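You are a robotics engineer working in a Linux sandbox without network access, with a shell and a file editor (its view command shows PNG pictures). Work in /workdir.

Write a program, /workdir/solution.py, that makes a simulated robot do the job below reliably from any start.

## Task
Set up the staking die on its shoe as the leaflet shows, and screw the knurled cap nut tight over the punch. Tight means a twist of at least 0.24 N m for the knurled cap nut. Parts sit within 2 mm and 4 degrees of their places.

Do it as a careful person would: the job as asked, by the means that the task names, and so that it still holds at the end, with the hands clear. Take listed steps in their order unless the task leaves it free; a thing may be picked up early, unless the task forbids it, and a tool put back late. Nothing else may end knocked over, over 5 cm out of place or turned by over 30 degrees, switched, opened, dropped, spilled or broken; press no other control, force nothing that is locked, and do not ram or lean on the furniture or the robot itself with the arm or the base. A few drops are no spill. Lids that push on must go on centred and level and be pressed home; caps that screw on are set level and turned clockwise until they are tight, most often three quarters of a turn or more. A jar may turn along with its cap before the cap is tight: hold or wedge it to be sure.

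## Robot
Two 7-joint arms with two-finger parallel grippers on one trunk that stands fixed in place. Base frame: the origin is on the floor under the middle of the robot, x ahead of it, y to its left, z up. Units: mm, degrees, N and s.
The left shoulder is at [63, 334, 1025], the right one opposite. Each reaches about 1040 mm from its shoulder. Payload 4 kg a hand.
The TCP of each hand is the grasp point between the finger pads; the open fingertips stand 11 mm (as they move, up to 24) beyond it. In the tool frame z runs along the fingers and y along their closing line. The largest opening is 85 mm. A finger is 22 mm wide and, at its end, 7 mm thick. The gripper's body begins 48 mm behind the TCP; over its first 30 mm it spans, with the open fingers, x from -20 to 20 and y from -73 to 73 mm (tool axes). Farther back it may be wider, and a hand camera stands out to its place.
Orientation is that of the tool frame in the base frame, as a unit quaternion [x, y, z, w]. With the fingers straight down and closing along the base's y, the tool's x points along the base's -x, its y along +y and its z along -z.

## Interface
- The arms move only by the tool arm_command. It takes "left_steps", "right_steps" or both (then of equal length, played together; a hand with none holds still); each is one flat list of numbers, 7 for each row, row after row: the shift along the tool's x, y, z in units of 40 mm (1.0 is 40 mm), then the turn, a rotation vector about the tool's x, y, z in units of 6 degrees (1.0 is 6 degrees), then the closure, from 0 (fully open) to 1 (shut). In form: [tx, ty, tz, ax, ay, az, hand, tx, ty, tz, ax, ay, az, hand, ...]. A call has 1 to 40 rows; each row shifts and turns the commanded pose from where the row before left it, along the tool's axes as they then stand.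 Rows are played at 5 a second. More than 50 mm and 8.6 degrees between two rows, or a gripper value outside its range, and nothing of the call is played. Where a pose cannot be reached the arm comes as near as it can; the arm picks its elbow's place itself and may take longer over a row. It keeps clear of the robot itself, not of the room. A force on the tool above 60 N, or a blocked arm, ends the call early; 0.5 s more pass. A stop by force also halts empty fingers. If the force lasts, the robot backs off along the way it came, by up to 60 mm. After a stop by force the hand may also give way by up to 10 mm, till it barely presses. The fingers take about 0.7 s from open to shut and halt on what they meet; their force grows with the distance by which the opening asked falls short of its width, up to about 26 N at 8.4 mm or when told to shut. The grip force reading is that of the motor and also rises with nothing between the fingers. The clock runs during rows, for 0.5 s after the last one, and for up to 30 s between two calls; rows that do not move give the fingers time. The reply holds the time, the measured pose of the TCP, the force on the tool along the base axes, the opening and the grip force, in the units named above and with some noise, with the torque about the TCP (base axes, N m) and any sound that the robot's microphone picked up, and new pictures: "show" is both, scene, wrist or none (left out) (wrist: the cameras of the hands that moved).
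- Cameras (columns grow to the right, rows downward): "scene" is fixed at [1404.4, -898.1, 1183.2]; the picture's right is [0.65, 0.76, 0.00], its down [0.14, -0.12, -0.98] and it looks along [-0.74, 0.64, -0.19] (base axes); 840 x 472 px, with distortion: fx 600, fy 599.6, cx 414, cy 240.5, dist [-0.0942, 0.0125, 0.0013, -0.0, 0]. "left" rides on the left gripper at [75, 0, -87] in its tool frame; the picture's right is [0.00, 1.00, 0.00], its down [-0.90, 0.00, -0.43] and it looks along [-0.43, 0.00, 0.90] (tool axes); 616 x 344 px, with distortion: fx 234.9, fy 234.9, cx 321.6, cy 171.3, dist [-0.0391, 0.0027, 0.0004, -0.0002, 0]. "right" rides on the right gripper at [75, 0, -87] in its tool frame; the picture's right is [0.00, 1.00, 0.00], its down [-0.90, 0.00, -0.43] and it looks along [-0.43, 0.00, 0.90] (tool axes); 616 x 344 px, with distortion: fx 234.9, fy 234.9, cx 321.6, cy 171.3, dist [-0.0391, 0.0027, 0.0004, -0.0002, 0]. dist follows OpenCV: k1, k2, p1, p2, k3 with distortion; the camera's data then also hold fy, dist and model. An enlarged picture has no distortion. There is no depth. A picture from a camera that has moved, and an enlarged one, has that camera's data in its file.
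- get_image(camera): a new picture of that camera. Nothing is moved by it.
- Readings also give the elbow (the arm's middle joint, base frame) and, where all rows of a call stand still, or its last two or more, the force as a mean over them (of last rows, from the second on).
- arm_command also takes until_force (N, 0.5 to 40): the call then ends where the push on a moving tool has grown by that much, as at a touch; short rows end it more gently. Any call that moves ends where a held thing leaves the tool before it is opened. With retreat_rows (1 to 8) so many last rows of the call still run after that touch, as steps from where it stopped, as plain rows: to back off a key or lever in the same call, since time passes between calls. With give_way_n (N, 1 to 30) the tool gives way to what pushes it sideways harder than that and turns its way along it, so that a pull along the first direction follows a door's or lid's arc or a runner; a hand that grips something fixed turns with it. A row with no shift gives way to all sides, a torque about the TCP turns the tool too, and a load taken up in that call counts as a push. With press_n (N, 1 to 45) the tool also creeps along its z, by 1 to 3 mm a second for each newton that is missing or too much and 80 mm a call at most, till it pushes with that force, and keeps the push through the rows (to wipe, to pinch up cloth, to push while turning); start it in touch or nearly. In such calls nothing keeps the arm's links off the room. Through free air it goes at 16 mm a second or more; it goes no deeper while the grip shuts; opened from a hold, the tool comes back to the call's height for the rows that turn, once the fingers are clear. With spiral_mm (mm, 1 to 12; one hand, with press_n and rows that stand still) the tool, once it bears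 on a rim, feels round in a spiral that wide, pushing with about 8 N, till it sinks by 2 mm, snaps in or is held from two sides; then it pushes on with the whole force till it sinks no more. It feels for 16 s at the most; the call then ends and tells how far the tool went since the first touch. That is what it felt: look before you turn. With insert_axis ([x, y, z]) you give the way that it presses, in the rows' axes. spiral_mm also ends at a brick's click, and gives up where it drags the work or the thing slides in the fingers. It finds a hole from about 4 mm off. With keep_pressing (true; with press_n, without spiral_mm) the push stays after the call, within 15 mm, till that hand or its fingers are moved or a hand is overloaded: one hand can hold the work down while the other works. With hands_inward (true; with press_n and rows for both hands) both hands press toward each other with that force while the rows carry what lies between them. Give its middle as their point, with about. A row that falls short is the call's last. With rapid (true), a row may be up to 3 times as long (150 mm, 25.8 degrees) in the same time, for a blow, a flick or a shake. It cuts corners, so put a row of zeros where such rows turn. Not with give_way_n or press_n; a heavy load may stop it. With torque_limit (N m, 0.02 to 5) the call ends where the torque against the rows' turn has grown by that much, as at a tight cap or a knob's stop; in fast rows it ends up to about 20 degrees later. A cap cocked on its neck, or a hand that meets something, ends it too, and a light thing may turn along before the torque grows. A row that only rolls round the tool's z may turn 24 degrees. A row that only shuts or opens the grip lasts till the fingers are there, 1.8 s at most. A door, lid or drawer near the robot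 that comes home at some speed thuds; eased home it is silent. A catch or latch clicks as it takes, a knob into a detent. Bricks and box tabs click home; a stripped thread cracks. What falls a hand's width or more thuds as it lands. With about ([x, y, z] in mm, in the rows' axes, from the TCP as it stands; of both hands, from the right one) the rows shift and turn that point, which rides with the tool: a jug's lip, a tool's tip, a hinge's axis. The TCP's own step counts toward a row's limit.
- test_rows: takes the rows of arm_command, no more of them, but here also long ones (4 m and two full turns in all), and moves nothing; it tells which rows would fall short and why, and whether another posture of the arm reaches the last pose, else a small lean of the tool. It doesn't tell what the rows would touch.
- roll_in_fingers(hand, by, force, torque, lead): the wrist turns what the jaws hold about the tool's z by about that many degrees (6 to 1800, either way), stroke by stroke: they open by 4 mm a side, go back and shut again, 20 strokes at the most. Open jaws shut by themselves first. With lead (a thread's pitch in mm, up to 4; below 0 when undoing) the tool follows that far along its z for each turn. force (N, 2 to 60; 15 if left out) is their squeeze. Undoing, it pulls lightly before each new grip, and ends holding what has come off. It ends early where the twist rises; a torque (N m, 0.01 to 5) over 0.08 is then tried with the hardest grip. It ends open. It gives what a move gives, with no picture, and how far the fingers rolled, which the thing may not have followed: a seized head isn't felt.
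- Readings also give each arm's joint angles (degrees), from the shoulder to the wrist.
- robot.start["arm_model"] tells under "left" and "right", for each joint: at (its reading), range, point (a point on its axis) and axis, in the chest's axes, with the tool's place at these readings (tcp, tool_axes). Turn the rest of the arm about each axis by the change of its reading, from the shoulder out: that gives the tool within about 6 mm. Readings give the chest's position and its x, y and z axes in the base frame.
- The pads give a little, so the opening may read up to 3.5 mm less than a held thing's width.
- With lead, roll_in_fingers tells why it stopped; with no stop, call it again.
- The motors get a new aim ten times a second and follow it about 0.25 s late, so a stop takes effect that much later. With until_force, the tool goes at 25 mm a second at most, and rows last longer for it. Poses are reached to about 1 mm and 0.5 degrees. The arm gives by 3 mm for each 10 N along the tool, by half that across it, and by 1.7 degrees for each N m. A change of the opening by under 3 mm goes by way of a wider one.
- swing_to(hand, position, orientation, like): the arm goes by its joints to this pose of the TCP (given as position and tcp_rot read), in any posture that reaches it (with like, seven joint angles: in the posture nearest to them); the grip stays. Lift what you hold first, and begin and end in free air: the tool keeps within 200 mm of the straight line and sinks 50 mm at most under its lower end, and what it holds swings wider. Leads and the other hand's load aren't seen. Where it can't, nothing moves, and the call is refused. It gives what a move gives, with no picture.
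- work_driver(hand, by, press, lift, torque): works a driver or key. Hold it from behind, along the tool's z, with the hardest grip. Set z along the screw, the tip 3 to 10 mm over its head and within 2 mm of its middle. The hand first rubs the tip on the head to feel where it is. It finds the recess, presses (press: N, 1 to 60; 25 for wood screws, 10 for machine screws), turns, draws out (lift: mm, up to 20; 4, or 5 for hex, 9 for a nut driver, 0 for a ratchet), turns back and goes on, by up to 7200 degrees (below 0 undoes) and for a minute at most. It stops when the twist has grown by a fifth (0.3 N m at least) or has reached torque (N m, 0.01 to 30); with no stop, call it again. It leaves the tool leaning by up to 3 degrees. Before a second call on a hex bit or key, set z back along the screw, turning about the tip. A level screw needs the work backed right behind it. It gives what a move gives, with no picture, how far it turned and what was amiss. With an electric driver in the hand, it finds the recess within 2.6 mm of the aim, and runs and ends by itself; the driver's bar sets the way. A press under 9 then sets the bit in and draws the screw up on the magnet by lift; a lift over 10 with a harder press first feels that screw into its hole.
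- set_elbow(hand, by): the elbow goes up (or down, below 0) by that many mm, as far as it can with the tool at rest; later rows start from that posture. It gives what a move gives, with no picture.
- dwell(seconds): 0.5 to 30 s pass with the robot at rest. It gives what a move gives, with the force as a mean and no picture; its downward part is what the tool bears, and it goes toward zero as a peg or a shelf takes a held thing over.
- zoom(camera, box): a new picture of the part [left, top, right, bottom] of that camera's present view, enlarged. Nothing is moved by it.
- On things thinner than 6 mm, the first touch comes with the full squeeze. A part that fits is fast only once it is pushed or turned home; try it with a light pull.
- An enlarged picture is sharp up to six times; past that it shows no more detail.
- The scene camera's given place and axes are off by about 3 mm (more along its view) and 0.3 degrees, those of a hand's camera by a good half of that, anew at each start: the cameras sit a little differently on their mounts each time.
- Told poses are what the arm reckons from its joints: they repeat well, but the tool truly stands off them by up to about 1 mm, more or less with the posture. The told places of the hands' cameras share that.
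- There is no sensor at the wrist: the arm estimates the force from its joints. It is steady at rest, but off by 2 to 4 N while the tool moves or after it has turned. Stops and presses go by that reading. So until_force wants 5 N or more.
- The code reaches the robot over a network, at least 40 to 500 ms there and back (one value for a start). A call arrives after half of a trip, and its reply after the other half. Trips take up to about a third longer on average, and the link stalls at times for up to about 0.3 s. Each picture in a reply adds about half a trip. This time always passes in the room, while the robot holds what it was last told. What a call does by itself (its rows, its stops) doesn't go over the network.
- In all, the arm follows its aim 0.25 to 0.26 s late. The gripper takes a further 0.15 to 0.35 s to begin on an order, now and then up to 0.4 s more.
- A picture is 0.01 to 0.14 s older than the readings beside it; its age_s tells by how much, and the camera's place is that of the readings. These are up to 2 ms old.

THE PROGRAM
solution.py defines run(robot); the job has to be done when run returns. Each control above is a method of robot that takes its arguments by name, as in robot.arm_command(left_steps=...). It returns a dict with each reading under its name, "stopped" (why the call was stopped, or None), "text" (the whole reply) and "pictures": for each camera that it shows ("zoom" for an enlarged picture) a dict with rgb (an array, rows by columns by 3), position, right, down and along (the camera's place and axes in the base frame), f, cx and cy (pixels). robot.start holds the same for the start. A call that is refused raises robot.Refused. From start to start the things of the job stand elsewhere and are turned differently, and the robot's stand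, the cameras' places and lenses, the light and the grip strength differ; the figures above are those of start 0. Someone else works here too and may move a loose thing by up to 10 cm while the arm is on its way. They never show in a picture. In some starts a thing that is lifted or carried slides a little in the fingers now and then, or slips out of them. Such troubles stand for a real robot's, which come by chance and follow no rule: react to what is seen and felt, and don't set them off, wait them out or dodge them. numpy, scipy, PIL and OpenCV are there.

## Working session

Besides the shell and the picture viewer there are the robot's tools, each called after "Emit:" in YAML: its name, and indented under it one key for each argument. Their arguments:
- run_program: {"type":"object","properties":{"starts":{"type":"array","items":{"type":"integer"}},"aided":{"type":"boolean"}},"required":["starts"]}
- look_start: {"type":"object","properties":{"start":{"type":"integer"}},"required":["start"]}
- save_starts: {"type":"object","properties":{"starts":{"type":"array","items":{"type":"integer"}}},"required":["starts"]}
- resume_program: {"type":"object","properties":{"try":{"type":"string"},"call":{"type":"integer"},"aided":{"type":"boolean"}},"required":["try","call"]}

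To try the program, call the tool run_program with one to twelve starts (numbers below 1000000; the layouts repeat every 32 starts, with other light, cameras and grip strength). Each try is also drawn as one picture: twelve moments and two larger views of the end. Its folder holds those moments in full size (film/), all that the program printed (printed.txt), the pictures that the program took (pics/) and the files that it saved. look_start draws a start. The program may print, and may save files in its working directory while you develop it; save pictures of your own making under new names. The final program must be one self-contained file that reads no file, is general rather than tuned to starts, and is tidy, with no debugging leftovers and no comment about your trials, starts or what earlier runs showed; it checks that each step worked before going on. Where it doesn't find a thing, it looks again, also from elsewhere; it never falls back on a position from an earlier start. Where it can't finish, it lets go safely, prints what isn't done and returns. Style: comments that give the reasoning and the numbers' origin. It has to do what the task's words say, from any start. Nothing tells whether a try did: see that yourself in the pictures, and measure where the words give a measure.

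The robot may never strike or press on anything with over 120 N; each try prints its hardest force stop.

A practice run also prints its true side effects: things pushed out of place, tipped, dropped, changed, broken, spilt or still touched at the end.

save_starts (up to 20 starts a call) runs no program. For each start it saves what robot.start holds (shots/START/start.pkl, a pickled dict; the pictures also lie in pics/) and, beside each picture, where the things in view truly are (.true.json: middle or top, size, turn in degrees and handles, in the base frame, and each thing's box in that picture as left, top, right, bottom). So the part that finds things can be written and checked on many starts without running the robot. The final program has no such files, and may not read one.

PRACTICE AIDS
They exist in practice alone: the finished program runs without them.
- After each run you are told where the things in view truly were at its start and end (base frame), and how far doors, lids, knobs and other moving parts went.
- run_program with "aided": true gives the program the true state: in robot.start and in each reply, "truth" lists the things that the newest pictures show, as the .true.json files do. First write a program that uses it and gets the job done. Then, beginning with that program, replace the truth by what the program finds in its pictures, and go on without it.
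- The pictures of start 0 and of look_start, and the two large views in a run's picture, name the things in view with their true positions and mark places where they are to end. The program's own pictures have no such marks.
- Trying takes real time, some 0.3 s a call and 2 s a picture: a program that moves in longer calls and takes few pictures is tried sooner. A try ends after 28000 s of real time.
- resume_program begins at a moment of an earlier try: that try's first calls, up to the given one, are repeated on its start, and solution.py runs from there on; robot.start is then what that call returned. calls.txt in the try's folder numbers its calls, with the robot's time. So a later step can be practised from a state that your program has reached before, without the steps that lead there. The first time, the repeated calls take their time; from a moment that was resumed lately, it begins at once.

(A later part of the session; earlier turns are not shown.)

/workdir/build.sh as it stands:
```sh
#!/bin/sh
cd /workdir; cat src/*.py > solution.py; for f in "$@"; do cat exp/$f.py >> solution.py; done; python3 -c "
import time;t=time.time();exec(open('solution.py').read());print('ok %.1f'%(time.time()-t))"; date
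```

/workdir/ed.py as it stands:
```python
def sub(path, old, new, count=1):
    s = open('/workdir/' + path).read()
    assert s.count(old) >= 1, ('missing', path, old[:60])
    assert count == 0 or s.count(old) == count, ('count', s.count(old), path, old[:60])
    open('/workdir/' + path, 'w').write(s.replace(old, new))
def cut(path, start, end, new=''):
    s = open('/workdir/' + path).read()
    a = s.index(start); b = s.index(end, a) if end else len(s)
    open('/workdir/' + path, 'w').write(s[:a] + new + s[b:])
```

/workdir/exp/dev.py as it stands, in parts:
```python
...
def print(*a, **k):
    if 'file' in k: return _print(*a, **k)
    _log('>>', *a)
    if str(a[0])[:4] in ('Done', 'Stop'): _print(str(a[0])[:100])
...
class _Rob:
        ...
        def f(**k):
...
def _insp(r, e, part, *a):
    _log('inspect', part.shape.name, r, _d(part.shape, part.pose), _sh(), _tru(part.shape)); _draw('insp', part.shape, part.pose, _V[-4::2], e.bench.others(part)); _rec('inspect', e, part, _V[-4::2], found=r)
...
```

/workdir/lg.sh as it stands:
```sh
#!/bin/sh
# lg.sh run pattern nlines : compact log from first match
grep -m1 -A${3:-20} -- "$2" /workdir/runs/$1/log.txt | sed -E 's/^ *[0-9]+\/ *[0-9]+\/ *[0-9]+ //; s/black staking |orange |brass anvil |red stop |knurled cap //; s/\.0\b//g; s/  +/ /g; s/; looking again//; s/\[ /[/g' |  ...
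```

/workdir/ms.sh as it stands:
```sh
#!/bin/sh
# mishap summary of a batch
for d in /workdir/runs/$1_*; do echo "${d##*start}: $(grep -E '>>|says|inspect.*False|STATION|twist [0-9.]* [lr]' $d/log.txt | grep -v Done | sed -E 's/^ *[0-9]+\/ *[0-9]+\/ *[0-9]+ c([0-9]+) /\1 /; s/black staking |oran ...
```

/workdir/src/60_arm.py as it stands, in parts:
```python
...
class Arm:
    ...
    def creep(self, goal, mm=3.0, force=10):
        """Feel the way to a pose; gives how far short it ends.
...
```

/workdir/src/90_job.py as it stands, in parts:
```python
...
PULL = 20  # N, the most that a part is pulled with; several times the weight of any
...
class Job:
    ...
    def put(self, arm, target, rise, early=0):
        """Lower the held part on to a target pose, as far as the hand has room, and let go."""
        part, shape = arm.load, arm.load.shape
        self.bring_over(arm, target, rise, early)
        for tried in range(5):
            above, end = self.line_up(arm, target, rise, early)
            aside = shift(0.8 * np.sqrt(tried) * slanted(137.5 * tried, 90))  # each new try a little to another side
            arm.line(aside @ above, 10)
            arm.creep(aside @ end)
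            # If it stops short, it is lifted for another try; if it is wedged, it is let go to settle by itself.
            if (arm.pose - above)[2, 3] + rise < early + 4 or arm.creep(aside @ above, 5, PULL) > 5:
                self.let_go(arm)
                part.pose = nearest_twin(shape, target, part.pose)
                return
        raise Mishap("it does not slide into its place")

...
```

Emit:
run_program:
  starts: [457,460,462,464,465,466,467,470,471,473,474,475]
  aided: true

```text
start 457: the program ran to its end; ended at 1087 s after 477 calls; force stops 0; side effects: none; picture: runs/047_start457/film.png
truly, at the start (base frame, mm): brass anvil bush middle [550.0, -15.0, 752.0], turned -27.0 degrees; orange nest plate middle [345.0, -91.0, 755.0], turned 104.0 degrees; punch plate middle [445.0, 17.0, 762.0], turned -93.0 degrees; black staking punch middle [785.0, 115.0, 753.0], turned 67.0 degrees; red stop collar middle [605.0, 206.0, 760.0], turned 127.0 degrees; red stop collar middle [630.0, -59.0, 760.0], turned -175.0 degrees; knurled cap nut middle [775.0, -129.0, 760.0], turned 82.0 degrees; leaflet middle [607.0, 363.0, 873.0], turned 2.0 degrees
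truly, at the end (base frame, mm): brass anvil bush middle [565.0, 55.0, 760.0], turned -60.0 degrees; orange nest plate middle [565.0, 55.0, 768.0], turned -180.0 degrees; punch plate middle [565.0, 55.0, 814.0], turned 180.0 degrees; black staking punch middle [565.0, 55.0, 807.0], turned 116.0 degrees; red stop collar middle [503.0, 55.0, 780.0], turned 102.0 degrees; red stop collar middle [627.0, 55.0, 780.0], turned -155.0 degrees; knurled cap nut middle [565.0, 55.0, 830.0], turned 43.0 degrees
Done: the die is set up, and the cap nut is home and stands a twist of 0.57 N m.

start 460: the program ran to its end; ended at 1055 s after 478 calls; force stops 0; side effects: none; picture: runs/047_start460/film.png
truly, at the start (base frame, mm): brass anvil bush middle [642.0, -4.0, 752.0], turned 63.0 degrees; orange nest plate middle [517.0, 204.0, 748.0], turned -33.0 degrees; punch plate middle [400.0, 125.0, 768.0], turned 90.0 degrees; black staking punch middle [624.0, 223.0, 747.0], turned 95.0 degrees; red stop collar middle [713.0, 34.0, 774.0], turned -61.0 degrees; red stop collar middle [478.0, -102.0, 760.0], turned 86.0 degrees; knurled cap nut middle [572.0, 10.0, 752.0], turned 76.0 degrees; leaflet middle [630.0, 388.0, 873.0], turned -5.0 degrees
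truly, at the end (base frame, mm): brass anvil bush middle [565.0, 105.0, 760.0], turned 81.0 degrees; orange nest plate middle [565.0, 105.0, 768.0], turned 0.0 degrees; punch plate middle [565.0, 105.0, 814.0], turned 0.0 degrees; black staking punch middle [565.0, 105.0, 807.0], turned 150.0 degrees; red stop collar middle [627.0, 105.0, 780.0], turned -42.0 degrees; red stop collar middle [503.0, 105.0, 780.0], turned 60.0 degrees; knurled cap nut middle [565.0, 105.0, 830.0], turned 50.0 degrees
Done: the die is set up, and the cap nut is home and stands a twist of 0.50 N m.

start 462: the program ran to its end; ended at 1049 s after 512 calls; force stops 0; side effects: none; picture: runs/047_start462/film.png
truly, at the start (base frame, mm): brass anvil bush middle [671.0, 188.0, 752.0], turned 126.0 degrees; orange nest plate middle [496.0, -105.0, 758.0], turned 163.0 degrees; punch plate middle [500.0, 152.0, 763.0], turned 13.0 degrees; black staking punch middle [710.0, -95.0, 753.0], turned -98.0 degrees; red stop collar middle [462.0, 69.0, 766.0], turned -174.0 degrees; red stop collar middle [635.0, -108.0, 760.0], turned -108.0 degrees; knurled cap nut middle [752.0, 194.0, 752.0], turned 158.0 degrees; leaflet middle [667.0, 336.0, 873.0], turned -1.0 degrees
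truly, at the end (base frame, mm): brass anvil bush middle [615.0, 55.0, 760.0], turned 107.0 degrees; orange nest plate middle [615.0, 55.0, 768.0], turned -180.0 degrees; punch plate middle [615.0, 55.0, 814.0], turned 0.0 degrees; black staking punch middle [615.0, 55.0, 807.0], turned -171.0 degrees; red stop collar middle [677.0, 55.0, 780.0], turned 132.0 degrees; red stop collar middle [553.0, 55.0, 780.0], turned -95.0 degrees; knurled cap nut middle [615.0, 55.0, 830.0], turned 105.0 degrees
Done: the die is set up, and the cap nut is home and stands a twist of 0.48 N m.

start 464: the program ran to its end; ended at 983 s after 449 calls; force stops 0; side effects: none; picture: runs/047_start464/film.png
truly, at the start (base frame, mm): brass anvil bush middle [727.0, -7.0, 752.0], turned 33.0 degrees; orange nest plate middle [465.0, 14.0, 748.0], turned -162.0 degrees; punch plate middle [348.0, 191.0, 765.0], turned 111.0 degrees; black staking punch middle [618.0, 172.0, 754.0], turned -93.0 degrees; red stop collar middle [560.0, -60.0, 760.0], turned 73.0 degrees; red stop collar middle [605.0, -16.0, 754.0], turned -90.0 degrees; knurled cap nut middle [438.0, 240.0, 752.0], turned -140.0 degrees; leaflet middle [502.0, 417.0, 873.0], turned 3.0 degrees
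truly, at the end (base frame, mm): brass anvil bush middle [515.0, 105.0, 760.0], turned 31.0 degrees; orange nest plate middle [515.0, 105.0, 768.0], turned 180.0 degrees; punch plate middle [515.0, 105.0, 814.0], turned 0.0 degrees; black staking punch middle [514.0, 105.0, 807.0], turned -13.0 degrees; red stop collar middle [453.0, 105.0, 780.0], turned 83.0 degrees; red stop collar middle [577.0, 105.0, 780.0], turned 110.0 degrees; knurled cap nut middle [515.0, 105.0, 830.0], turned 173.0 degrees; leaflet middle [502.0, 417.0, 873.0], turned 3.0 degrees
Done: the die is set up, and the cap nut is home and stands a twist of 0.34 N m.

start 465: the program ran to its end; ended at 950 s after 500 calls; force stops 0; side effects: none; picture: runs/047_start465/film.png
truly, at the start (base frame, mm): brass anvil bush middle [449.0, -82.0, 752.0], turned -111.0 degrees; orange nest plate middle [576.0, -51.0, 748.0], turned 178.0 degrees; punch plate middle [409.0, -4.0, 764.0], turned -179.0 degrees; black staking punch middle [619.0, 95.0, 747.0], turned 3.0 degrees; red stop collar middle [756.0, -2.0, 760.0], turned -167.0 degrees; red stop collar middle [548.0, 195.0, 760.0], turned -40.0 degrees; knurled cap nut middle [688.0, -104.0, 759.0], turned 87.0 degrees; leaflet middle [569.0, 371.0, 873.0], turned 12.0 degrees
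truly, at the end (base frame, mm): brass anvil bush middle [515.0, 105.0, 760.0], turned -93.0 degrees; orange nest plate middle [515.0, 105.0, 768.0], turned -180.0 degrees; punch plate middle [515.0, 105.0, 814.0], turned 180.0 degrees; black staking punch middle [515.0, 105.0, 807.0], turned 171.0 degrees; red stop collar middle [453.0, 105.0, 780.0], turned 173.0 degrees; red stop collar middle [577.0, 105.0, 780.0], turned -40.0 degrees; knurled cap nut middle [515.0, 105.0, 830.0], turned -145.0 degrees
Done: the die is set up, and the cap nut is home and stands a twist of 0.55 N m.

start 466: the program ran to its end; ended at 856 s after 443 calls; force stops 0; side effects: none; picture: runs/047_start466/film.png
truly, at the start (base frame, mm): brass anvil bush middle [500.0, -137.0, 752.0], turned -95.0 degrees; orange nest plate middle [545.0, -55.0, 748.0], turned -118.0 degrees; punch plate middle [405.0, 158.0, 763.0], turned -33.0 degrees; black staking punch middle [649.0, -84.0, 747.0], turned -160.0 degrees; red stop collar middle [648.0, -18.0, 760.0], turned -132.0 degrees; red stop collar middle [794.0, 175.0, 760.0], turned -75.0 degrees; knurled cap nut middle [750.0, -33.0, 766.0], turned 0.0 degrees; leaflet middle [591.0, 348.0, 873.0], turned -4.0 degrees
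truly, at the end (base frame, mm): brass anvil bush middle [565.0, 55.0, 760.0], turned -67.0 degrees; orange nest plate middle [565.0, 55.0, 768.0], turned -180.0 degrees; punch plate middle [565.0, 55.0, 814.0], turned 0.0 degrees; black staking punch middle [565.0, 55.0, 807.0], turned -169.0 degrees; red stop collar middle [627.0, 55.0, 780.0], turned -154.0 degrees; red stop collar middle [503.0, 55.0, 780.0], turned -57.0 degrees; knurled cap nut middle [565.0, 55.0, 830.0], turned -31.0 degrees
Done: the die is set up, and the cap nut is home and stands a twist of 0.48 N m.

start 467: the program ran to its end; ended at 884 s after 470 calls; force stops 0; side effects: none; picture: runs/047_start467/film.png
truly, at the start (base frame, mm): brass anvil bush middle [768.0, -3.0, 752.0], turned 37.0 degrees; orange nest plate middle [373.0, 154.0, 759.0], turned -117.0 degrees; punch plate middle [525.0, -82.0, 754.0], turned -165.0 degrees; black staking punch middle [425.0, 24.0, 747.0], turned -140.0 degrees; red stop collar middle [474.0, 171.0, 760.0], turned -129.0 degrees; red stop collar middle [539.0, 248.0, 760.0], turned 116.0 degrees; knurled cap nut middle [594.0, 3.0, 752.0], turned 0.0 degrees; leaflet middle [569.0, 414.0, 873.0], turned 4.0 degrees
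truly, at the end (base frame, mm): brass anvil bush middle [515.0, 105.0, 760.0], turned 25.0 degrees; orange nest plate middle [515.0, 105.0, 768.0], turned 180.0 degrees; punch plate middle [515.0, 105.0, 814.0], turned 180.0 degrees; black staking punch middle [514.0, 105.0, 807.0], turned 120.0 degrees; red stop collar middle [453.0, 105.0, 780.0], turned -153.0 degrees; red stop collar middle [577.0, 105.0, 780.0], turned 115.0 degrees; knurled cap nut middle [515.0, 105.0, 830.0], turned -4.0 degrees
Done: the die is set up, and the cap nut is home and stands a twist of 0.39 N m.

start 470: the program ran to its end; ended at 870 s after 467 calls; force stops 0; side effects: none; picture: runs/047_start470/film.png
truly, at the start (base frame, mm): brass anvil bush middle [531.0, 17.0, 752.0], turned -30.0 degrees; orange nest plate middle [355.0, -81.0, 756.0], turned 180.0 degrees; punch plate middle [422.0, 141.0, 767.0], turned 38.0 degrees; black staking punch middle [630.0, -82.0, 747.0], turned 65.0 degrees; red stop collar middle [616.0, 6.0, 760.0], turned 93.0 degrees; red stop collar middle [540.0, 237.0, 760.0], turned -88.0 degrees; knurled cap nut middle [822.0, 159.0, 752.0], turned -12.0 degrees; leaflet middle [614.0, 408.0, 873.0], turned 5.0 degrees
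truly, at the end (base frame, mm): brass anvil bush middle [565.0, 105.0, 760.0], turned -24.0 degrees; orange nest plate middle [565.0, 105.0, 768.0], turned 180.0 degrees; punch plate middle [565.0, 105.0, 814.0], turned 0.0 degrees; black staking punch middle [565.0, 105.0, 807.0], turned -172.0 degrees; red stop collar middle [627.0, 105.0, 780.0], turned 109.0 degrees; red stop collar middle [503.0, 105.0, 780.0], turned -88.0 degrees; knurled cap nut middle [565.0, 105.0, 830.0], turned -12.0 degrees
Done: the die is set up, and the cap nut is home and stands a twist of 0.32 N m.

start 471: the program ran to its end; ended at 781 s after 436 calls; force stops 0; side effects: none; picture: runs/047_start471/film.png
truly, at the start (base frame, mm): brass anvil bush middle [441.0, -94.0, 752.0], turned -12.0 degrees; orange nest plate middle [286.0, -111.0, 752.0], turned -86.0 degrees; punch plate middle [464.0, 175.0, 757.0], turned 18.0 degrees; black staking punch middle [765.0, 81.0, 747.0], turned -91.0 degrees; red stop collar middle [571.0, -109.0, 760.0], turned 92.0 degrees; red stop collar middle [395.0, -171.0, 760.0], turned -91.0 degrees; knurled cap nut middle [655.0, -14.0, 766.0], turned -65.0 degrees; leaflet middle [520.0, 348.0, 873.0], turned -2.0 degrees
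truly, at the end (base frame, mm): brass anvil bush middle [515.0, 55.0, 760.0], turned 19.0 degrees; orange nest plate middle [515.0, 55.0, 768.0], turned 0.0 degrees; punch plate middle [515.0, 55.0, 814.0], turned 0.0 degrees; black staking punch middle [515.0, 55.0, 807.0], turned 145.0 degrees; red stop collar middle [453.0, 55.0, 780.0], turned 132.0 degrees; red stop collar middle [577.0, 55.0, 780.0], turned -36.0 degrees; knurled cap nut middle [515.0, 55.0, 830.0], turned -69.0 degrees; leaflet middle [520.0, 348.0, 873.0], turned -2.0 degrees
Done: the die is set up, and the cap nut is home and stands a twist of 0.51 N m.

start 473: the program ran to its end; ended at 879 s after 447 calls; force stops 0; side effects: none; picture: runs/047_start473/film.png
truly, at the start (base frame, mm): brass anvil bush middle [566.0, 145.0, 752.0], turned -93.0 degrees; orange nest plate middle [322.0, -85.0, 762.0], turned 160.0 degrees; punch plate middle [514.0, -70.0, 754.0], turned -30.0 degrees; black staking punch middle [576.0, 203.0, 747.0], turned 109.0 degrees; red stop collar middle [665.0, -12.0, 774.0], turned -115.0 degrees; red stop collar middle [677.0, -64.0, 774.0], turned 14.0 degrees; knurled cap nut middle [773.0, 149.0, 752.0], turned -166.0 degrees; leaflet middle [491.0, 345.0, 873.0], turned 0.0 degrees
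truly, at the end (base frame, mm): brass anvil bush middle [515.0, 55.0, 760.0], turned -97.0 degrees; orange nest plate middle [515.0, 55.0, 768.0], turned -180.0 degrees; punch plate middle [515.0, 55.0, 814.0], turned 0.0 degrees; black staking punch middle [515.0, 55.0, 807.0], turned 136.0 degrees; red stop collar middle [453.0, 55.0, 780.0], turned -171.0 degrees; red stop collar middle [577.0, 55.0, 780.0], turned 26.0 degrees; knurled cap nut middle [515.0, 55.0, 830.0], turned 121.0 degrees; leaflet middle [491.0, 345.0, 873.0], turned 0.0 degrees
Done: the die is set up, and the cap nut is home and stands a twist of 0.32 N m.

start 474: the program ran to its end; ended at 1087 s after 588 calls; force stops 0; side effects: none; picture: runs/047_start474/film.png
truly, at the start (base frame, mm): brass anvil bush middle [796.0, 201.0, 752.0], turned -128.0 degrees; orange nest plate middle [415.0, 174.0, 754.0], turned 178.0 degrees; punch plate middle [406.0, 274.0, 760.0], turned -172.0 degrees; black staking punch middle [648.0, 224.0, 747.0], turned 72.0 degrees; red stop collar middle [498.0, -25.0, 760.0], turned 38.0 degrees; red stop collar middle [556.0, 42.0, 760.0], turned -150.0 degrees; knurled cap nut middle [567.0, 294.0, 752.0], turned 7.0 degrees; leaflet middle [556.0, 470.0, 873.0], turned 0.0 degrees
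truly, at the end (base frame, mm): brass anvil bush middle [565.0, 155.0, 760.0], turned -72.0 degrees; orange nest plate middle [565.0, 155.0, 768.0], turned 0.0 degrees; punch plate middle [565.0, 155.0, 814.0], turned 180.0 degrees; black staking punch middle [565.0, 155.0, 807.0], turned 158.0 degrees; red stop collar middle [627.0, 155.0, 780.0], turned 37.0 degrees; red stop collar middle [503.0, 155.0, 780.0], turned -125.0 degrees; knurled cap nut middle [565.0, 155.0, 830.0], turned -27.0 degrees
Done: the die is set up, and the cap nut is home and stands a twist of 0.41 N m.

start 475: the program ran to its end; ended at 812 s after 446 calls; force stops 0; side effects: none; picture: runs/047_start475/film.png
truly, at the start (base frame, mm): brass anvil bush middle [616.0, -125.0, 753.0], turned -41.0 degrees; orange nest plate middle [329.0, -9.0, 759.0], turned 153.0 degrees; punch plate middle [476.0, 185.0, 763.0], turned 29.0 degrees; black staking punch middle [681.0, -9.0, 747.0], turned -179.0 degrees; red stop collar middle [503.0, -39.0, 760.0], turned -179.0 degrees; red stop collar middle [653.0, 88.0, 760.0], turned 15.0 degrees; knurled cap nut middle [723.0, -192.0, 752.0], turned 80.0 degrees
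truly, at the end (base frame, mm): brass anvil bush middle [580.0, -7.0, 760.0], turned -34.0 degrees; orange nest plate middle [580.0, -7.0, 768.0], turned 135.0 degrees; punch plate middle [580.0, -7.0, 814.0], turned -45.0 degrees; black staking punch middle [580.0, -8.0, 807.0], turned 108.0 degrees; red stop collar middle [536.0, 37.0, 780.0], turned 176.0 degrees; red stop collar middle [624.0, -51.0, 780.0], turned -3.0 degrees; knurled cap nut middle [580.0, -7.0, 830.0], turned 80.0 degrees
Done: the die is set up, and the cap nut is home and stands a twist of 0.56 N m.
```

```bash
cd /workdir; ./ms.sh 047; grep -c -E "FORCE" runs/047*/log.txt | grep -v ":0"; grep -c REFUSED runs/04[57]*/log.txt | grep -v ":0"
```

```text
457: 239 ST;466 twist 0.57 left [28.0];
460: 142   says ['heard: thud'];142 collar: slip;152 no collar;467 twist 0.50 left [31.0];
462: 3x 237 no punch;502 twist 0.48 left [27.0];
464: 438 twist 0.34 left [28.0];
465: 237 ST;311 nut: slip;489 twist 0.55 left [28.0];
466: 433 twist 0.48 left [32.0];
467: 237 ST;459 twist 0.39 left [24.0];
470: 106 nest: it was hemmed in and has been pushed aside;116 no nest;455 twist 0.32 left [27.0];
471: 426 twist 0.51 right [29.0];
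473: 437 twist 0.32 right [23.0];
474: 284 punch: it does not slide into its place;348 nut: moved;357 no nut;576 twist 0.41 left [25.0];
475: 436 twist 0.56 right [33.0];
runs/045_start444/log.txt:1
runs/045_start459/log.txt:1
runs/045_start478/log.txt:1
runs/047_start470/log.txt:1
runs/047_start474/log.txt:1
```

```bash
cd /workdir && ./lg.sh 047_start474 "inspect black" 42 170 | grep -v "stop " | head -32; grep -h REFUSED runs/04[57]*/log.txt | sed -E 's/^ *[0-9]+\/ *[0-9]+\/ *[0-9]+ //; s/\.[0-9]*//g; s/  +/ /g' | cut -c1-170
```

```text
c241 inspect punch True [647.5 225.2 746. ] y-18 t84.2 0.55/239 0.55/238 [([648, 224, 747], 84)]
c241 plan left cost 4.7 w18 lean 17 th 75 
c249 took 17.3 last look 0.49/109
c256 load shift [0.5 0.5 0. ] turn [-0. 0.1 -0.1] [565.2 155.1 867. ] y53 t0.1 0.51/105 0.51/105 [([565, 155, 868], 0)]
c257 drift [-0.8 -0.6 0.2] [-0. 0. 0.2] 0.20/213
c259 creep short 2.7 [0.1 0. 6.1]
c260 creep short 3.1 [0.1 0.3 -3.1]
c262 load shift [-0.2 0.1 0.1] turn [-0. -0.1 -0. ] [564.3 154.3 863.1] y54 t0.1 0.49/101 0.49/101 [([565, 154, 864], 0)]
c263 drift [-0.8 -0.6 -0. ] [-0. 0. 0.1] 0.21/223
c265 creep short 2.8 [0.6 -0.8 7.5]
c266 creep short 3.2 [-0.3 1.9 -2.5]
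c268 load shift [0.4 0.1 0.1] turn [-0. 0.6 -0.1] [563.3 155. 863.9] y54 t0.4 0.48/98 0.48/98 [([564, 155, 865], 1)]
c269 drift [-0.9 -0.6 0.2] [-0. 0.1 0.1] 0.20/209
c274 load shift [0.1 -0.4 0.8] turn [0. 1.4 0.1] [564. 153.2 864.5] y54 t0.8 0.49/101 0.49/101 [([564, 153, 865], 1)]
c275 drift [-0.6 -0.2 -0.1] [0. -0. -0.] 0.22/235
c277 creep short 3 [-2.3 2. 7.7]
c278 creep short 2.7 [-0.3 0.9 -2.5]
c280 load shift [0.1 0.2 0.3] turn [0. -0. 0.1] [565. 155.8 863.4] y54 t0.6 0.48/97 0.48/97 [([565, 156, 865], 0)]
c281 drift [-0.4 -0.1 -0.2] [0. 0. 0.] 0.24/262
c283 creep short 3 [0.5 3.2 7.2]
c284 >> punch: it does not slide into its place
c290 load shift [0. 0. 0.] turn [0. 0. 0.] [507.4 32.5 775.6] y-0 t84.1 0.26/36 0.20/18 [([508, 33, 776], 82)]
c306 inspect punch True [507.7 32.7 746.1] y0 t84.4 0.49/204 0.48/199 [([508, 33, 747], 84)]
c306 plan right cost 0.9 w18 lean 2 th 83 
c313 took 17.7 last look 0.52/125
c315 REFUSED swing_to it found no way there; nothing [array([40.1, 57.5, -3.5, 35.2, 1.6, 88.9, 138. ])] [19.4 75.2 1.3 25.3 -58.3 104.7 44.3] [553.7 109.6 929. ]
c321 load shift [0.3 -1.2 1.2] turn [-0.1 -0.5 0.6] [566.3 155.9 866.5] y53 t0.8 0.55/112 0.55/112 [([565, 154, 867], 1)]
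c322 drift [0.8 1.3 0.6] [0. -0. -0.1] 0.30/410
c331 drift [0.8 1.3 0.3] [0.1 0. 0. ] 0.44/1075
c335 drift [-0.6 1. -0.6] [0.3 0.1 0. ] 0.40/909
c335 inspect punch True [565.1 154.4 806.9] y-141 t0.3 0.66/182 0.65/178 [([565, 155, 807], 0)]
c344 inspect nut True [566.4 294.2 751.8] y67 t0.5 0.58/305 0.55/285 [([567, 294, 752], 0)]
c359 REFUSED swing_to it found no way there; nothing [array([ 37, 34, 2 , 81, 6, 69, -128])] [ 62 51 -1 100 69 84 26] [491 111 929]
c250 REFUSED swing_to it found no way there; nothing [array([ 6, 61, -3 , 27, -9, 81, 136])] [ -2 67 0 40 -55 95 48] [ 675 -101 931]
c284 REFUSED swing_to it found no way there; nothing [array([ 40, 50, -2 , 49, 0 , 80, 106])] [ 17 67 0 41 -54 99 33] [537 80 929]
c267 REFUSED swing_to it found no way there; nothing [array([ 33, 52, -3, 44, 1, 83, 118])] [ 14 69 1 32 -49 102 32] [584 40 929]
c315 REFUSED swing_to it found no way there; nothing [array([ 40, 57, -3, 35, 1, 88, 138 ])] [ 19 75 1 25 -58 104 44] [553 109 929 ]
```

```bash
cd /workdir && python3 - <<'EOF'
from ed import *
sub('src/90_job.py','''            arm.creep(aside @ end)
            # If it stops short, it is lifted for another try; if it is wedged, it is let go to settle by itself.
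            if (arm.pose - above)[2, 3] + rise < early + 4 or arm.creep(aside @ above, 5, PULL) > 5:
''','''            # If it stops short, it is lifted for another try; if it is wedged, it is let go to settle by itself.
            if arm.creep(aside @ end) < 5.5 or arm.creep(aside @ above, 5, PULL) > 5:
''')
EOF
./build.sh dev
```

```text
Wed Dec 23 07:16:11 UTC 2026
```

Emit:
run_program:
  starts: [476,477,479,481,482,483,485,486,487,500,494,493]
  aided: true

```text
start 476: the program ran to its end; ended at 871 s after 447 calls; force stops 0; side effects: none; picture: runs/048_start476/film.png
truly, at the start (base frame, mm): brass anvil bush middle [505.0, 242.0, 752.0], turned 114.0 degrees; orange nest plate middle [315.0, 33.0, 759.0], turned -3.0 degrees; punch plate middle [350.0, 175.0, 768.0], turned 90.0 degrees; black staking punch middle [410.0, 171.0, 747.0], turned 13.0 degrees; red stop collar middle [526.0, 90.0, 760.0], turned 168.0 degrees; red stop collar middle [450.0, 3.0, 760.0], turned -36.0 degrees; knurled cap nut middle [580.0, 18.0, 752.0], turned 59.0 degrees; leaflet middle [479.0, 473.0, 873.0], turned -2.0 degrees
truly, at the end (base frame, mm): brass anvil bush middle [515.0, 155.0, 760.0], turned 95.0 degrees; orange nest plate middle [515.0, 155.0, 768.0], turned 0.0 degrees; punch plate middle [515.0, 155.0, 814.0], turned 0.0 degrees; black staking punch middle [515.0, 155.0, 807.0], turned 61.0 degrees; red stop collar middle [577.0, 155.0, 780.0], turned 172.0 degrees; red stop collar middle [453.0, 155.0, 780.0], turned 2.0 degrees; knurled cap nut middle [515.0, 155.0, 830.0], turned 60.0 degrees; leaflet middle [479.0, 473.0, 873.0], turned -2.0 degrees
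Done: the die is set up, and the cap nut is home and stands a twist of 0.35 N m.

start 477: the program ran to its end; ended at 859 s after 446 calls; force stops 0; side effects: none; picture: runs/048_start477/film.png
truly, at the start (base frame, mm): brass anvil bush middle [548.0, -74.0, 752.0], turned -115.0 degrees; orange nest plate middle [414.0, -112.0, 759.0], turned -104.0 degrees; punch plate middle [445.0, 96.0, 765.0], turned -122.0 degrees; black staking punch middle [657.0, -44.0, 747.0], turned -33.0 degrees; red stop collar middle [539.0, -170.0, 760.0], turned -12.0 degrees; red stop collar middle [821.0, -121.0, 760.0], turned -149.0 degrees; knurled cap nut middle [781.0, -34.0, 752.0], turned 50.0 degrees; leaflet middle [631.0, 332.0, 873.0], turned -11.0 degrees
truly, at the end (base frame, mm): brass anvil bush middle [565.0, 55.0, 760.0], turned -88.0 degrees; orange nest plate middle [565.0, 55.0, 768.0], turned 0.0 degrees; punch plate middle [565.0, 55.0, 814.0], turned 180.0 degrees; black staking punch middle [565.0, 55.0, 807.0], turned -164.0 degrees; red stop collar middle [503.0, 55.0, 780.0], turned -10.0 degrees; red stop collar middle [627.0, 55.0, 780.0], turned -151.0 degrees; knurled cap nut middle [565.0, 55.0, 830.0], turned 14.0 degrees
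Done: the die is set up, and the cap nut is home and stands a twist of 0.47 N m.

start 479: the program ran to its end; ended at 938 s after 472 calls; force stops 0; side effects: none; picture: runs/048_start479/film.png
truly, at the start (base frame, mm): brass anvil bush middle [862.0, 120.0, 752.0], turned 13.0 degrees; orange nest plate middle [437.0, -138.0, 757.0], turned 73.0 degrees; punch plate middle [494.0, 126.0, 765.0], turned -139.0 degrees; black staking punch middle [709.0, 179.0, 747.0], turned 133.0 degrees; red stop collar middle [732.0, -148.0, 760.0], turned 29.0 degrees; red stop collar middle [519.0, -91.0, 760.0], turned 4.0 degrees; knurled cap nut middle [593.0, -105.0, 752.0], turned -147.0 degrees; leaflet middle [680.0, 352.0, 873.0], turned 6.0 degrees
truly, at the end (base frame, mm): brass anvil bush middle [615.0, 55.0, 760.0], turned 68.0 degrees; orange nest plate middle [615.0, 56.0, 768.0], turned -180.0 degrees; punch plate middle [615.0, 55.0, 814.0], turned 180.0 degrees; black staking punch middle [615.0, 55.0, 807.0], turned 168.0 degrees; red stop collar middle [553.0, 55.0, 780.0], turned 28.0 degrees; red stop collar middle [677.0, 55.0, 780.0], turned 19.0 degrees; knurled cap nut middle [615.0, 55.0, 830.0], turned -177.0 degrees
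Done: the die is set up, and the cap nut is home and stands a twist of 0.57 N m.

start 481: the program ran to its end; ended at 872 s after 485 calls; force stops 0; side effects: none; picture: runs/048_start481/film.png
truly, at the start (base frame, mm): brass anvil bush middle [511.0, -72.0, 752.0], turned 142.0 degrees; orange nest plate middle [342.0, -50.0, 762.0], turned 103.0 degrees; punch plate middle [399.0, 138.0, 764.0], turned 15.0 degrees; black staking punch middle [578.0, -36.0, 747.0], turned -57.0 degrees; red stop collar middle [576.0, 158.0, 760.0], turned 49.0 degrees; red stop collar middle [604.0, -102.0, 760.0], turned -126.0 degrees; knurled cap nut middle [460.0, -129.0, 752.0], turned -11.0 degrees; leaflet middle [549.0, 330.0, 873.0], turned 6.0 degrees
truly, at the end (base frame, mm): brass anvil bush middle [515.0, 55.0, 760.0], turned 157.0 degrees; orange nest plate middle [515.0, 55.0, 768.0], turned 180.0 degrees; punch plate middle [515.0, 55.0, 814.0], turned 0.0 degrees; black staking punch middle [515.0, 55.0, 807.0], turned -154.0 degrees; red stop collar middle [453.0, 55.0, 780.0], turned 25.0 degrees; red stop collar middle [577.0, 55.0, 780.0], turned -113.0 degrees; knurled cap nut middle [515.0, 55.0, 830.0], turned -9.0 degrees
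Done: the die is set up, and the cap nut is home and stands a twist of 0.44 N m.

start 482: the program ran to its end; ended at 868 s after 475 calls; force stops 0; side effects: none; picture: runs/048_start482/film.png
truly, at the start (base frame, mm): brass anvil bush middle [607.0, -132.0, 752.0], turned 133.0 degrees; orange nest plate middle [400.0, -56.0, 757.0], turned 18.0 degrees; punch plate middle [467.0, 82.0, 768.0], turned 49.0 degrees; black staking punch middle [842.0, 25.0, 747.0], turned -20.0 degrees; red stop collar middle [694.0, -33.0, 754.0], turned 91.0 degrees; red stop collar middle [620.0, -80.0, 760.0], turned -167.0 degrees; knurled cap nut middle [508.0, -38.0, 756.0], turned -156.0 degrees; leaflet middle [622.0, 302.0, 873.0], turned 3.0 degrees
truly, at the end (base frame, mm): brass anvil bush middle [615.0, 55.0, 760.0], turned 157.0 degrees; orange nest plate middle [615.0, 55.0, 768.0], turned 0.0 degrees; punch plate middle [615.0, 55.0, 814.0], turned 0.0 degrees; black staking punch middle [615.0, 55.0, 807.0], turned 151.0 degrees; red stop collar middle [677.0, 55.0, 780.0], turned -39.0 degrees; red stop collar middle [553.0, 55.0, 780.0], turned -140.0 degrees; knurled cap nut middle [615.0, 55.0, 830.0], turned 179.0 degrees
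Done: the die is set up, and the cap nut is home and stands a twist of 0.49 N m.

start 483: the program ran to its end; ended at 1017 s after 496 calls; force stops 0; side effects: none; picture: runs/048_start483/film.png
truly, at the start (base frame, mm): brass anvil bush middle [547.0, 19.0, 752.0], turned 30.0 degrees; orange nest plate middle [631.0, -31.0, 748.0], turned 161.0 degrees; punch plate middle [508.0, 245.0, 757.0], turned -1.0 degrees; black staking punch middle [791.0, -27.0, 747.0], turned -19.0 degrees; red stop collar middle [631.0, 227.0, 760.0], turned 99.0 degrees; red stop collar middle [800.0, 274.0, 754.0], turned -89.0 degrees; knurled cap nut middle [696.0, 171.0, 766.0], turned -43.0 degrees; leaflet middle [633.0, 401.0, 873.0], turned 3.0 degrees
truly, at the end (base frame, mm): brass anvil bush middle [565.0, 155.0, 760.0], turned 46.0 degrees; orange nest plate middle [565.0, 155.0, 768.0], turned -180.0 degrees; punch plate middle [882.0, 324.0, 754.0], turned 2.0 degrees; black staking punch middle [791.0, -27.0, 747.0], turned -19.0 degrees; red stop collar middle [627.0, 155.0, 780.0], turned 88.0 degrees; red stop collar middle [503.0, 155.0, 780.0], turned -125.0 degrees; knurled cap nut middle [696.0, 171.0, 766.0], turned -43.0 degrees
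Stopped, as the punch plate would not go into its place. Not done: punch plate, black staking punch,

start 485: the program ran to its end; ended at 1073 s after 464 calls; force stops 0; side effects: none; picture: runs/048_start485/film.png
truly, at the start (base frame, mm): brass anvil bush middle [509.0, -64.0, 752.0], turned 143.0 degrees; orange nest plate middle [617.0, -53.0, 748.0], turned -29.0 degrees; punch plate middle [386.0, 153.0, 760.0], turned -9.0 degrees; black staking punch middle [659.0, 198.0, 747.0], turned 118.0 degrees; red stop collar middle [759.0, 198.0, 760.0], turned 103.0 degrees; red stop collar middle [822.0, 73.0, 760.0], turned -81.0 degrees; knurled cap nut middle [694.0, -164.0, 752.0], turned -48.0 degrees; leaflet middle [550.0, 345.0, 873.0], turned 1.0 degrees
truly, at the end (base frame, mm): brass anvil bush middle [565.0, 55.0, 760.0], turned 159.0 degrees; orange nest plate middle [565.0, 55.0, 768.0], turned 0.0 degrees; punch plate middle [565.0, 55.0, 814.0], turned 0.0 degrees; black staking punch middle [565.0, 55.0, 807.0], turned 49.0 degrees; red stop collar middle [627.0, 55.0, 780.0], turned 113.0 degrees; red stop collar middle [503.0, 55.0, 780.0], turned -35.0 degrees; knurled cap nut middle [565.0, 55.0, 830.0], turned -74.0 degrees
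Done: the die is set up, and the cap nut is home and stands a twist of 0.46 N m.

start 486: the program ran to its end; ended at 868 s after 449 calls; force stops 0; side effects: none; picture: runs/048_start486/film.png
truly, at the start (base frame, mm): brass anvil bush middle [587.0, -12.0, 752.0], turned -92.0 degrees; orange nest plate middle [518.0, -76.0, 748.0], turned 88.0 degrees; punch plate middle [520.0, 164.0, 757.0], turned -160.0 degrees; black staking punch middle [598.0, -93.0, 747.0], turned 79.0 degrees; red stop collar middle [418.0, -19.0, 766.0], turned 78.0 degrees; red stop collar middle [802.0, 13.0, 754.0], turned -90.0 degrees; knurled cap nut middle [791.0, 154.0, 752.0], turned -134.0 degrees; leaflet middle [542.0, 352.0, 873.0], turned -2.0 degrees
truly, at the end (base frame, mm): brass anvil bush middle [565.0, 55.0, 760.0], turned -136.0 degrees; orange nest plate middle [565.0, 55.0, 768.0], turned 180.0 degrees; punch plate middle [565.0, 55.0, 814.0], turned 180.0 degrees; black staking punch middle [565.0, 55.0, 807.0], turned -142.0 degrees; red stop collar middle [503.0, 55.0, 780.0], turned 87.0 degrees; red stop collar middle [627.0, 55.0, 780.0], turned -139.0 degrees; knurled cap nut middle [565.0, 55.0, 830.0], turned -142.0 degrees; leaflet middle [542.0, 352.0, 873.0], turned -2.0 degrees
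Done: the die is set up, and the cap nut is home and stands a twist of 0.39 N m.

start 487: the program ran to its end; ended at 1389 s after 612 calls; force stops 0; side effects: none; picture: runs/048_start487/film.png
truly, at the start (base frame, mm): brass anvil bush middle [776.0, -35.0, 753.0], turned 143.0 degrees; orange nest plate middle [380.0, -85.0, 762.0], turned 86.0 degrees; punch plate middle [450.0, 118.0, 762.0], turned -104.0 degrees; black staking punch middle [588.0, -108.0, 747.0], turned 18.0 degrees; red stop collar middle [684.0, -149.0, 760.0], turned -19.0 degrees; red stop collar middle [746.0, 195.0, 760.0], turned -92.0 degrees; knurled cap nut middle [637.0, -38.0, 752.0], turned -143.0 degrees; leaflet middle [582.0, 349.0, 873.0], turned 7.0 degrees
truly, at the end (base frame, mm): brass anvil bush middle [565.0, 55.0, 760.0], turned 149.0 degrees; orange nest plate middle [565.0, 55.0, 768.0], turned 180.0 degrees; punch plate middle [565.0, 55.0, 814.0], turned 180.0 degrees; black staking punch middle [564.0, 55.0, 807.0], turned -172.0 degrees; red stop collar middle [503.0, 55.0, 780.0], turned 33.0 degrees; red stop collar middle [627.0, 55.0, 780.0], turned -136.0 degrees; knurled cap nut middle [565.0, 55.0, 830.0], turned -163.0 degrees
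Done: the die is set up, and the cap nut is home and stands a twist of 0.43 N m.

start 500: the program ran to its end; ended at 973 s after 496 calls; force stops 0; side effects: none; picture: runs/048_start500/film.png
truly, at the start (base frame, mm): brass anvil bush middle [636.0, 225.0, 752.0], turned -113.0 degrees; orange nest plate middle [509.0, -118.0, 748.0], turned -97.0 degrees; punch plate middle [337.0, 38.0, 758.0], turned -109.0 degrees; black staking punch middle [597.0, -131.0, 747.0], turned 104.0 degrees; red stop collar middle [722.0, 198.0, 760.0], turned 160.0 degrees; red stop collar middle [587.0, -76.0, 760.0], turned -138.0 degrees; knurled cap nut middle [825.0, 150.0, 752.0], turned 171.0 degrees; leaflet middle [652.0, 361.0, 873.0], turned -1.0 degrees
truly, at the end (base frame, mm): brass anvil bush middle [565.0, 55.0, 760.0], turned -137.0 degrees; orange nest plate middle [565.0, 55.0, 768.0], turned 0.0 degrees; punch plate middle [565.0, 55.0, 814.0], turned 180.0 degrees; black staking punch middle [565.0, 55.0, 807.0], turned -145.0 degrees; red stop collar middle [627.0, 55.0, 780.0], turned 142.0 degrees; red stop collar middle [503.0, 55.0, 780.0], turned -122.0 degrees; knurled cap nut middle [565.0, 55.0, 830.0], turned 102.0 degrees
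Done: the die is set up, and the cap nut is home and stands a twist of 0.55 N m.

start 494: the program ran to its end; ended at 909 s after 514 calls; force stops 0; side effects: none; picture: runs/048_start494/film.png
truly, at the start (base frame, mm): brass anvil bush middle [671.0, 188.0, 752.0], turned 126.0 degrees; orange nest plate middle [496.0, -105.0, 758.0], turned 163.0 degrees; punch plate middle [500.0, 152.0, 763.0], turned 13.0 degrees; black staking punch middle [710.0, -95.0, 753.0], turned -98.0 degrees; red stop collar middle [462.0, 69.0, 766.0], turned -174.0 degrees; red stop collar middle [635.0, -108.0, 760.0], turned -108.0 degrees; knurled cap nut middle [752.0, 194.0, 752.0], turned 158.0 degrees; leaflet middle [667.0, 336.0, 873.0], turned -1.0 degrees
truly, at the end (base frame, mm): brass anvil bush middle [615.0, 55.0, 760.0], turned 120.0 degrees; orange nest plate middle [615.0, 55.0, 768.0], turned -180.0 degrees; punch plate middle [615.0, 55.0, 814.0], turned 0.0 degrees; black staking punch middle [615.0, 55.0, 807.0], turned -166.0 degrees; red stop collar middle [553.0, 55.0, 780.0], turned 179.0 degrees; red stop collar middle [677.0, 55.0, 780.0], turned -83.0 degrees; knurled cap nut middle [615.0, 55.0, 830.0], turned 110.0 degrees
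Done: the die is set up, and the cap nut is home and stands a twist of 0.39 N m.

start 493: the program ran to its end; ended at 970 s after 443 calls; force stops 0; side effects: none; picture: runs/048_start493/film.png
truly, at the start (base frame, mm): brass anvil bush middle [547.0, 303.0, 752.0], turned -46.0 degrees; orange nest plate middle [567.0, -35.0, 748.0], turned -162.0 degrees; punch plate middle [351.0, 226.0, 767.0], turned -107.0 degrees; black staking punch middle [448.0, 273.0, 747.0], turned -44.0 degrees; red stop collar middle [548.0, 222.0, 760.0], turned -62.0 degrees; red stop collar middle [643.0, 292.0, 760.0], turned 103.0 degrees; knurled cap nut middle [583.0, 42.0, 752.0], turned 98.0 degrees; leaflet middle [532.0, 459.0, 873.0], turned -2.0 degrees
truly, at the end (base frame, mm): brass anvil bush middle [515.0, 155.0, 760.0], turned -76.0 degrees; orange nest plate middle [515.0, 155.0, 768.0], turned -180.0 degrees; punch plate middle [515.0, 155.0, 814.0], turned 180.0 degrees; black staking punch middle [515.0, 155.0, 807.0], turned 170.0 degrees; red stop collar middle [577.0, 155.0, 780.0], turned -67.0 degrees; red stop collar middle [453.0, 155.0, 780.0], turned 169.0 degrees; knurled cap nut middle [515.0, 155.0, 830.0], turned 61.0 degrees; leaflet middle [532.0, 459.0, 873.0], turned -2.0 degrees
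Done: the die is set up, and the cap nut is home and stands a twist of 0.65 N m.
```

```bash
cd /workdir; ./ms.sh 048; grep -c -E "FORCE" runs/048*/log.txt | grep -v ":0"
```

```text
476: 436 twist 0.35 left [22.0];
477: 435 twist 0.47 left [26.0];
479: 111 nest: slip;462 twist 0.57 left [31.0];
481: 2x 106 nest: slip;475 twist 0.44 right [25.0];
482: 241 ST;464 twist 0.49 left [31.0];
483: 105   says ['heard: thud'];105 nest: slip;234 plate: slip;244 no plate;4x 264 plate: it was hemmed in and has been pushed aside;329 no plate;351 plate: it was hemmed in and has been pushed aside;363 no plate;3x 383 plate: it was hemmed in and has been pushed aside;427 no plate;449 plate: it was hemmed in and has been pushed aside;464   says ['left hand out of reach, approached as far as th;466 plate: it was hemmed in and has been pushed aside;3x 479 plate: the left arm found no clear way;495 Stopped, as the plate would not go into its place. Not d;
485: 106 nest: slip;454 twist 0.46 left [33.0];
486: 439 twist 0.39 left [28.0];
487: 74 bush: slip;96 bush: it was hemmed in and has been pushed aside;106 no bush;120 ST;190 nest: slip;212 nest: it was hemmed in and has been pushed aside;222 no nest;284 collar: it has slid too far in the fingers;601 twist 0.43 left [29.0];
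493: 432 twist 0.65 left [27.0];
494: 3x 238 no punch;504 twist 0.39 left [23.0];
500: 175 collar: slip;185 no collar;240 plate: slip;486 twist 0.55 left [29.0];
```

```bash
cd /workdir && ./lg.sh 048_start483 "c234 " 200 150 | grep -E "inspect.*True|NUDGE" | grep -v NUDGE | head -9; ls runs/048_start483/d25*; ./lg.sh 048_start487 "c74 " 100 150 | grep -E "inspect.*True|plan|NUDGE|slid|load" | head -24
```

```text
c258 inspect punch plate True [528.6 268.9 754.5] y178 t178.8 0.73/1005 0.73/1005 [([528, 269, 754], 180)]
c274 inspect punch plate True [540.8 274.6 754.5] y-180 t179 0.73/982 0.73/972 [([541, 275, 754], 180)]
c293 inspect punch plate True [577.3 280.7 754.5] y-177 t178.7 0.73/831 0.73/830 [([578, 281, 754], 180)]
c309 inspect punch plate True [534.5 278.9 754.5] y-177 t178.7 0.75/824 0.75/824 [([534, 279, 754], 180)]
c344 inspect punch plate True [618.4 284.6 754.5] y-178 t178.9 0.75/944 0.75/944 [([618, 285, 754], 180)]
c377 inspect punch plate True [701.3 290.3 754.4] y1 t179.1 0.69/827 0.69/822 [([701, 290, 754], 180)]
c393 inspect punch plate True [742.8 294.7 754.7] y2 t177.6 0.72/651 0.72/651 [([742, 295, 754], 180)]
c410 inspect punch plate True [752.6 311.3 754.9] y-175 t176.7 0.75/665 0.75/665 [([752, 312, 754], 180)]
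c442 inspect punch plate True [827.9 320.5 754.6] y4 t178.3 0.77/772 0.77/772 [([827, 321, 754], 180)]
runs/048_start483/d258_insp.jpg
c90 inspect bush True [667.5 -47.4 754.8] y-164 t89.7 0.58/263 0.58/259 [([669, -46, 754], 90)]
c90 NUDGE bush
c120 inspect bush True [650.3 -84.8 754.7] y171 t89.8 0.56/274 0.54/266 [([651, -84, 754], 90)]
c120 plan left cost 4.8 w28 lean 40 th 52 STATION [500. -68. 752.5] y0 t0
c135 load shift [-0. 0.9 -0. ] turn [-0. -0.2 -0.1] [500.4 -69. 782.2] y-135 t0.2 0.48/111 0.48/111 [([501, -68, 781], 0)]
c149 inspect bush True [501. -67.5 752.6] y155 t0.3 0.68/323 0.66/312 [([501, -66, 752], 0)]
c149 plan left cost 1.4 w28 lean 0 th 0 
c159 load shift [0. 0.5 -0.1] turn [0. -0.6 0. ] [563.8 53.9 781.9] y178 t0.6 0.63/153 0.63/153 [([563, 55, 781], 0)]
c175 inspect bush True [564.1 53.8 761.3] y177 t0.2 0.70/322 0.69/321 [([565, 55, 760], 0)]
c183 inspect nest plate True [380.5 -86.4 762.6] y86 t0.1 0.77/1017 0.77/1016 [([380, -85, 762], 0)]
c183 plan left cost 1.8 w56 lean 0 th 0 
c206 inspect nest plate True [362.7 -89.1 757.9] y-90 t20.9 0.77/971 0.77/970 [([362, -88, 758], 21)]
c206 NUDGE nest plate
c236 inspect nest plate True [335.5 -126.8 751.9] y-95 t6.6 0.77/996 0.77/996 [([335, -126, 752], 7)]
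c236 plan left cost 2.6 w56 lean 7 th 0 
c246 load shift [0.2 0.1 -1.1] turn [0.6 0.2 0.5] [563.3 54.9 789.6] y-0 t0.3 0.67/409 0.67/409 [([563, 56, 788], 0)]
c260 inspect nest plate True [564.3 53.7 768.9] y-0 t0.2 0.80/937 0.80/937 [([565, 55, 768], 0)]
c268 inspect collar True [684.1 -150.2 760.8] y-95 t179.9 0.67/475 0.67/473 [([684, -149, 760], 0), ([746, 195, 760], 0)]
c268 plan right cost 0.3 w28 lean 0 th 180 
c279 load shift [-11.4 0.5 13.2] turn [-0.7 -37.3 -0.2] [498.3 43.2 848.8] y-87 t142.3 0.66/210 0.66/210 [([500, 44, 847], 38), ([746, 195, 760], 0)]
c283 load shift [-3.9 -0.1 -4.5] turn [0.4 -18.6 0.5] [500.6 48.9 861.9] y-90 t161.4 0.58/204 0.58/204 [([502, 50, 860], 19), ([746, 195, 760], 0)]
c284 >> collar: it has slid too far in the fingers
c289 load shift [-0.1 -0.6 -0.2] turn [0.1 0.1 0.1] [503.1 -68. 791.6] y-45 t179.8 0.50/168 0.49/167 [([503, -66, 790], 0), ([746, 195, 760], 0)]
c303 inspect collar True [502.5 -66.6 760.9] y-165 t0.4 0.58/394 0.56/378 [([504, -66, 760], 0), ([746, 195, 760], 0)]
```

```bash
cd /workdir && python3 - <<'EOF'
from PIL import Image
import glob
fs=sorted(glob.glob('runs/048_start483/d*_insp.jpg')); fs=[f for f in fs if 250<int(f.split('/d')[-1][:3])<300]
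print(fs)
ims=[Image.open(f).resize((820,230)) for f in fs[:2]]
o=Image.new('RGB',(820,460)); [o.paste(im,(0,230*i)) for i,im in enumerate(ims)]; o.save('/tmp/a.png')
EOF
```

```text
['runs/048_start483/d258_insp.jpg', 'runs/048_start483/d274_insp.jpg', 'runs/048_start483/d293_insp.jpg']
```

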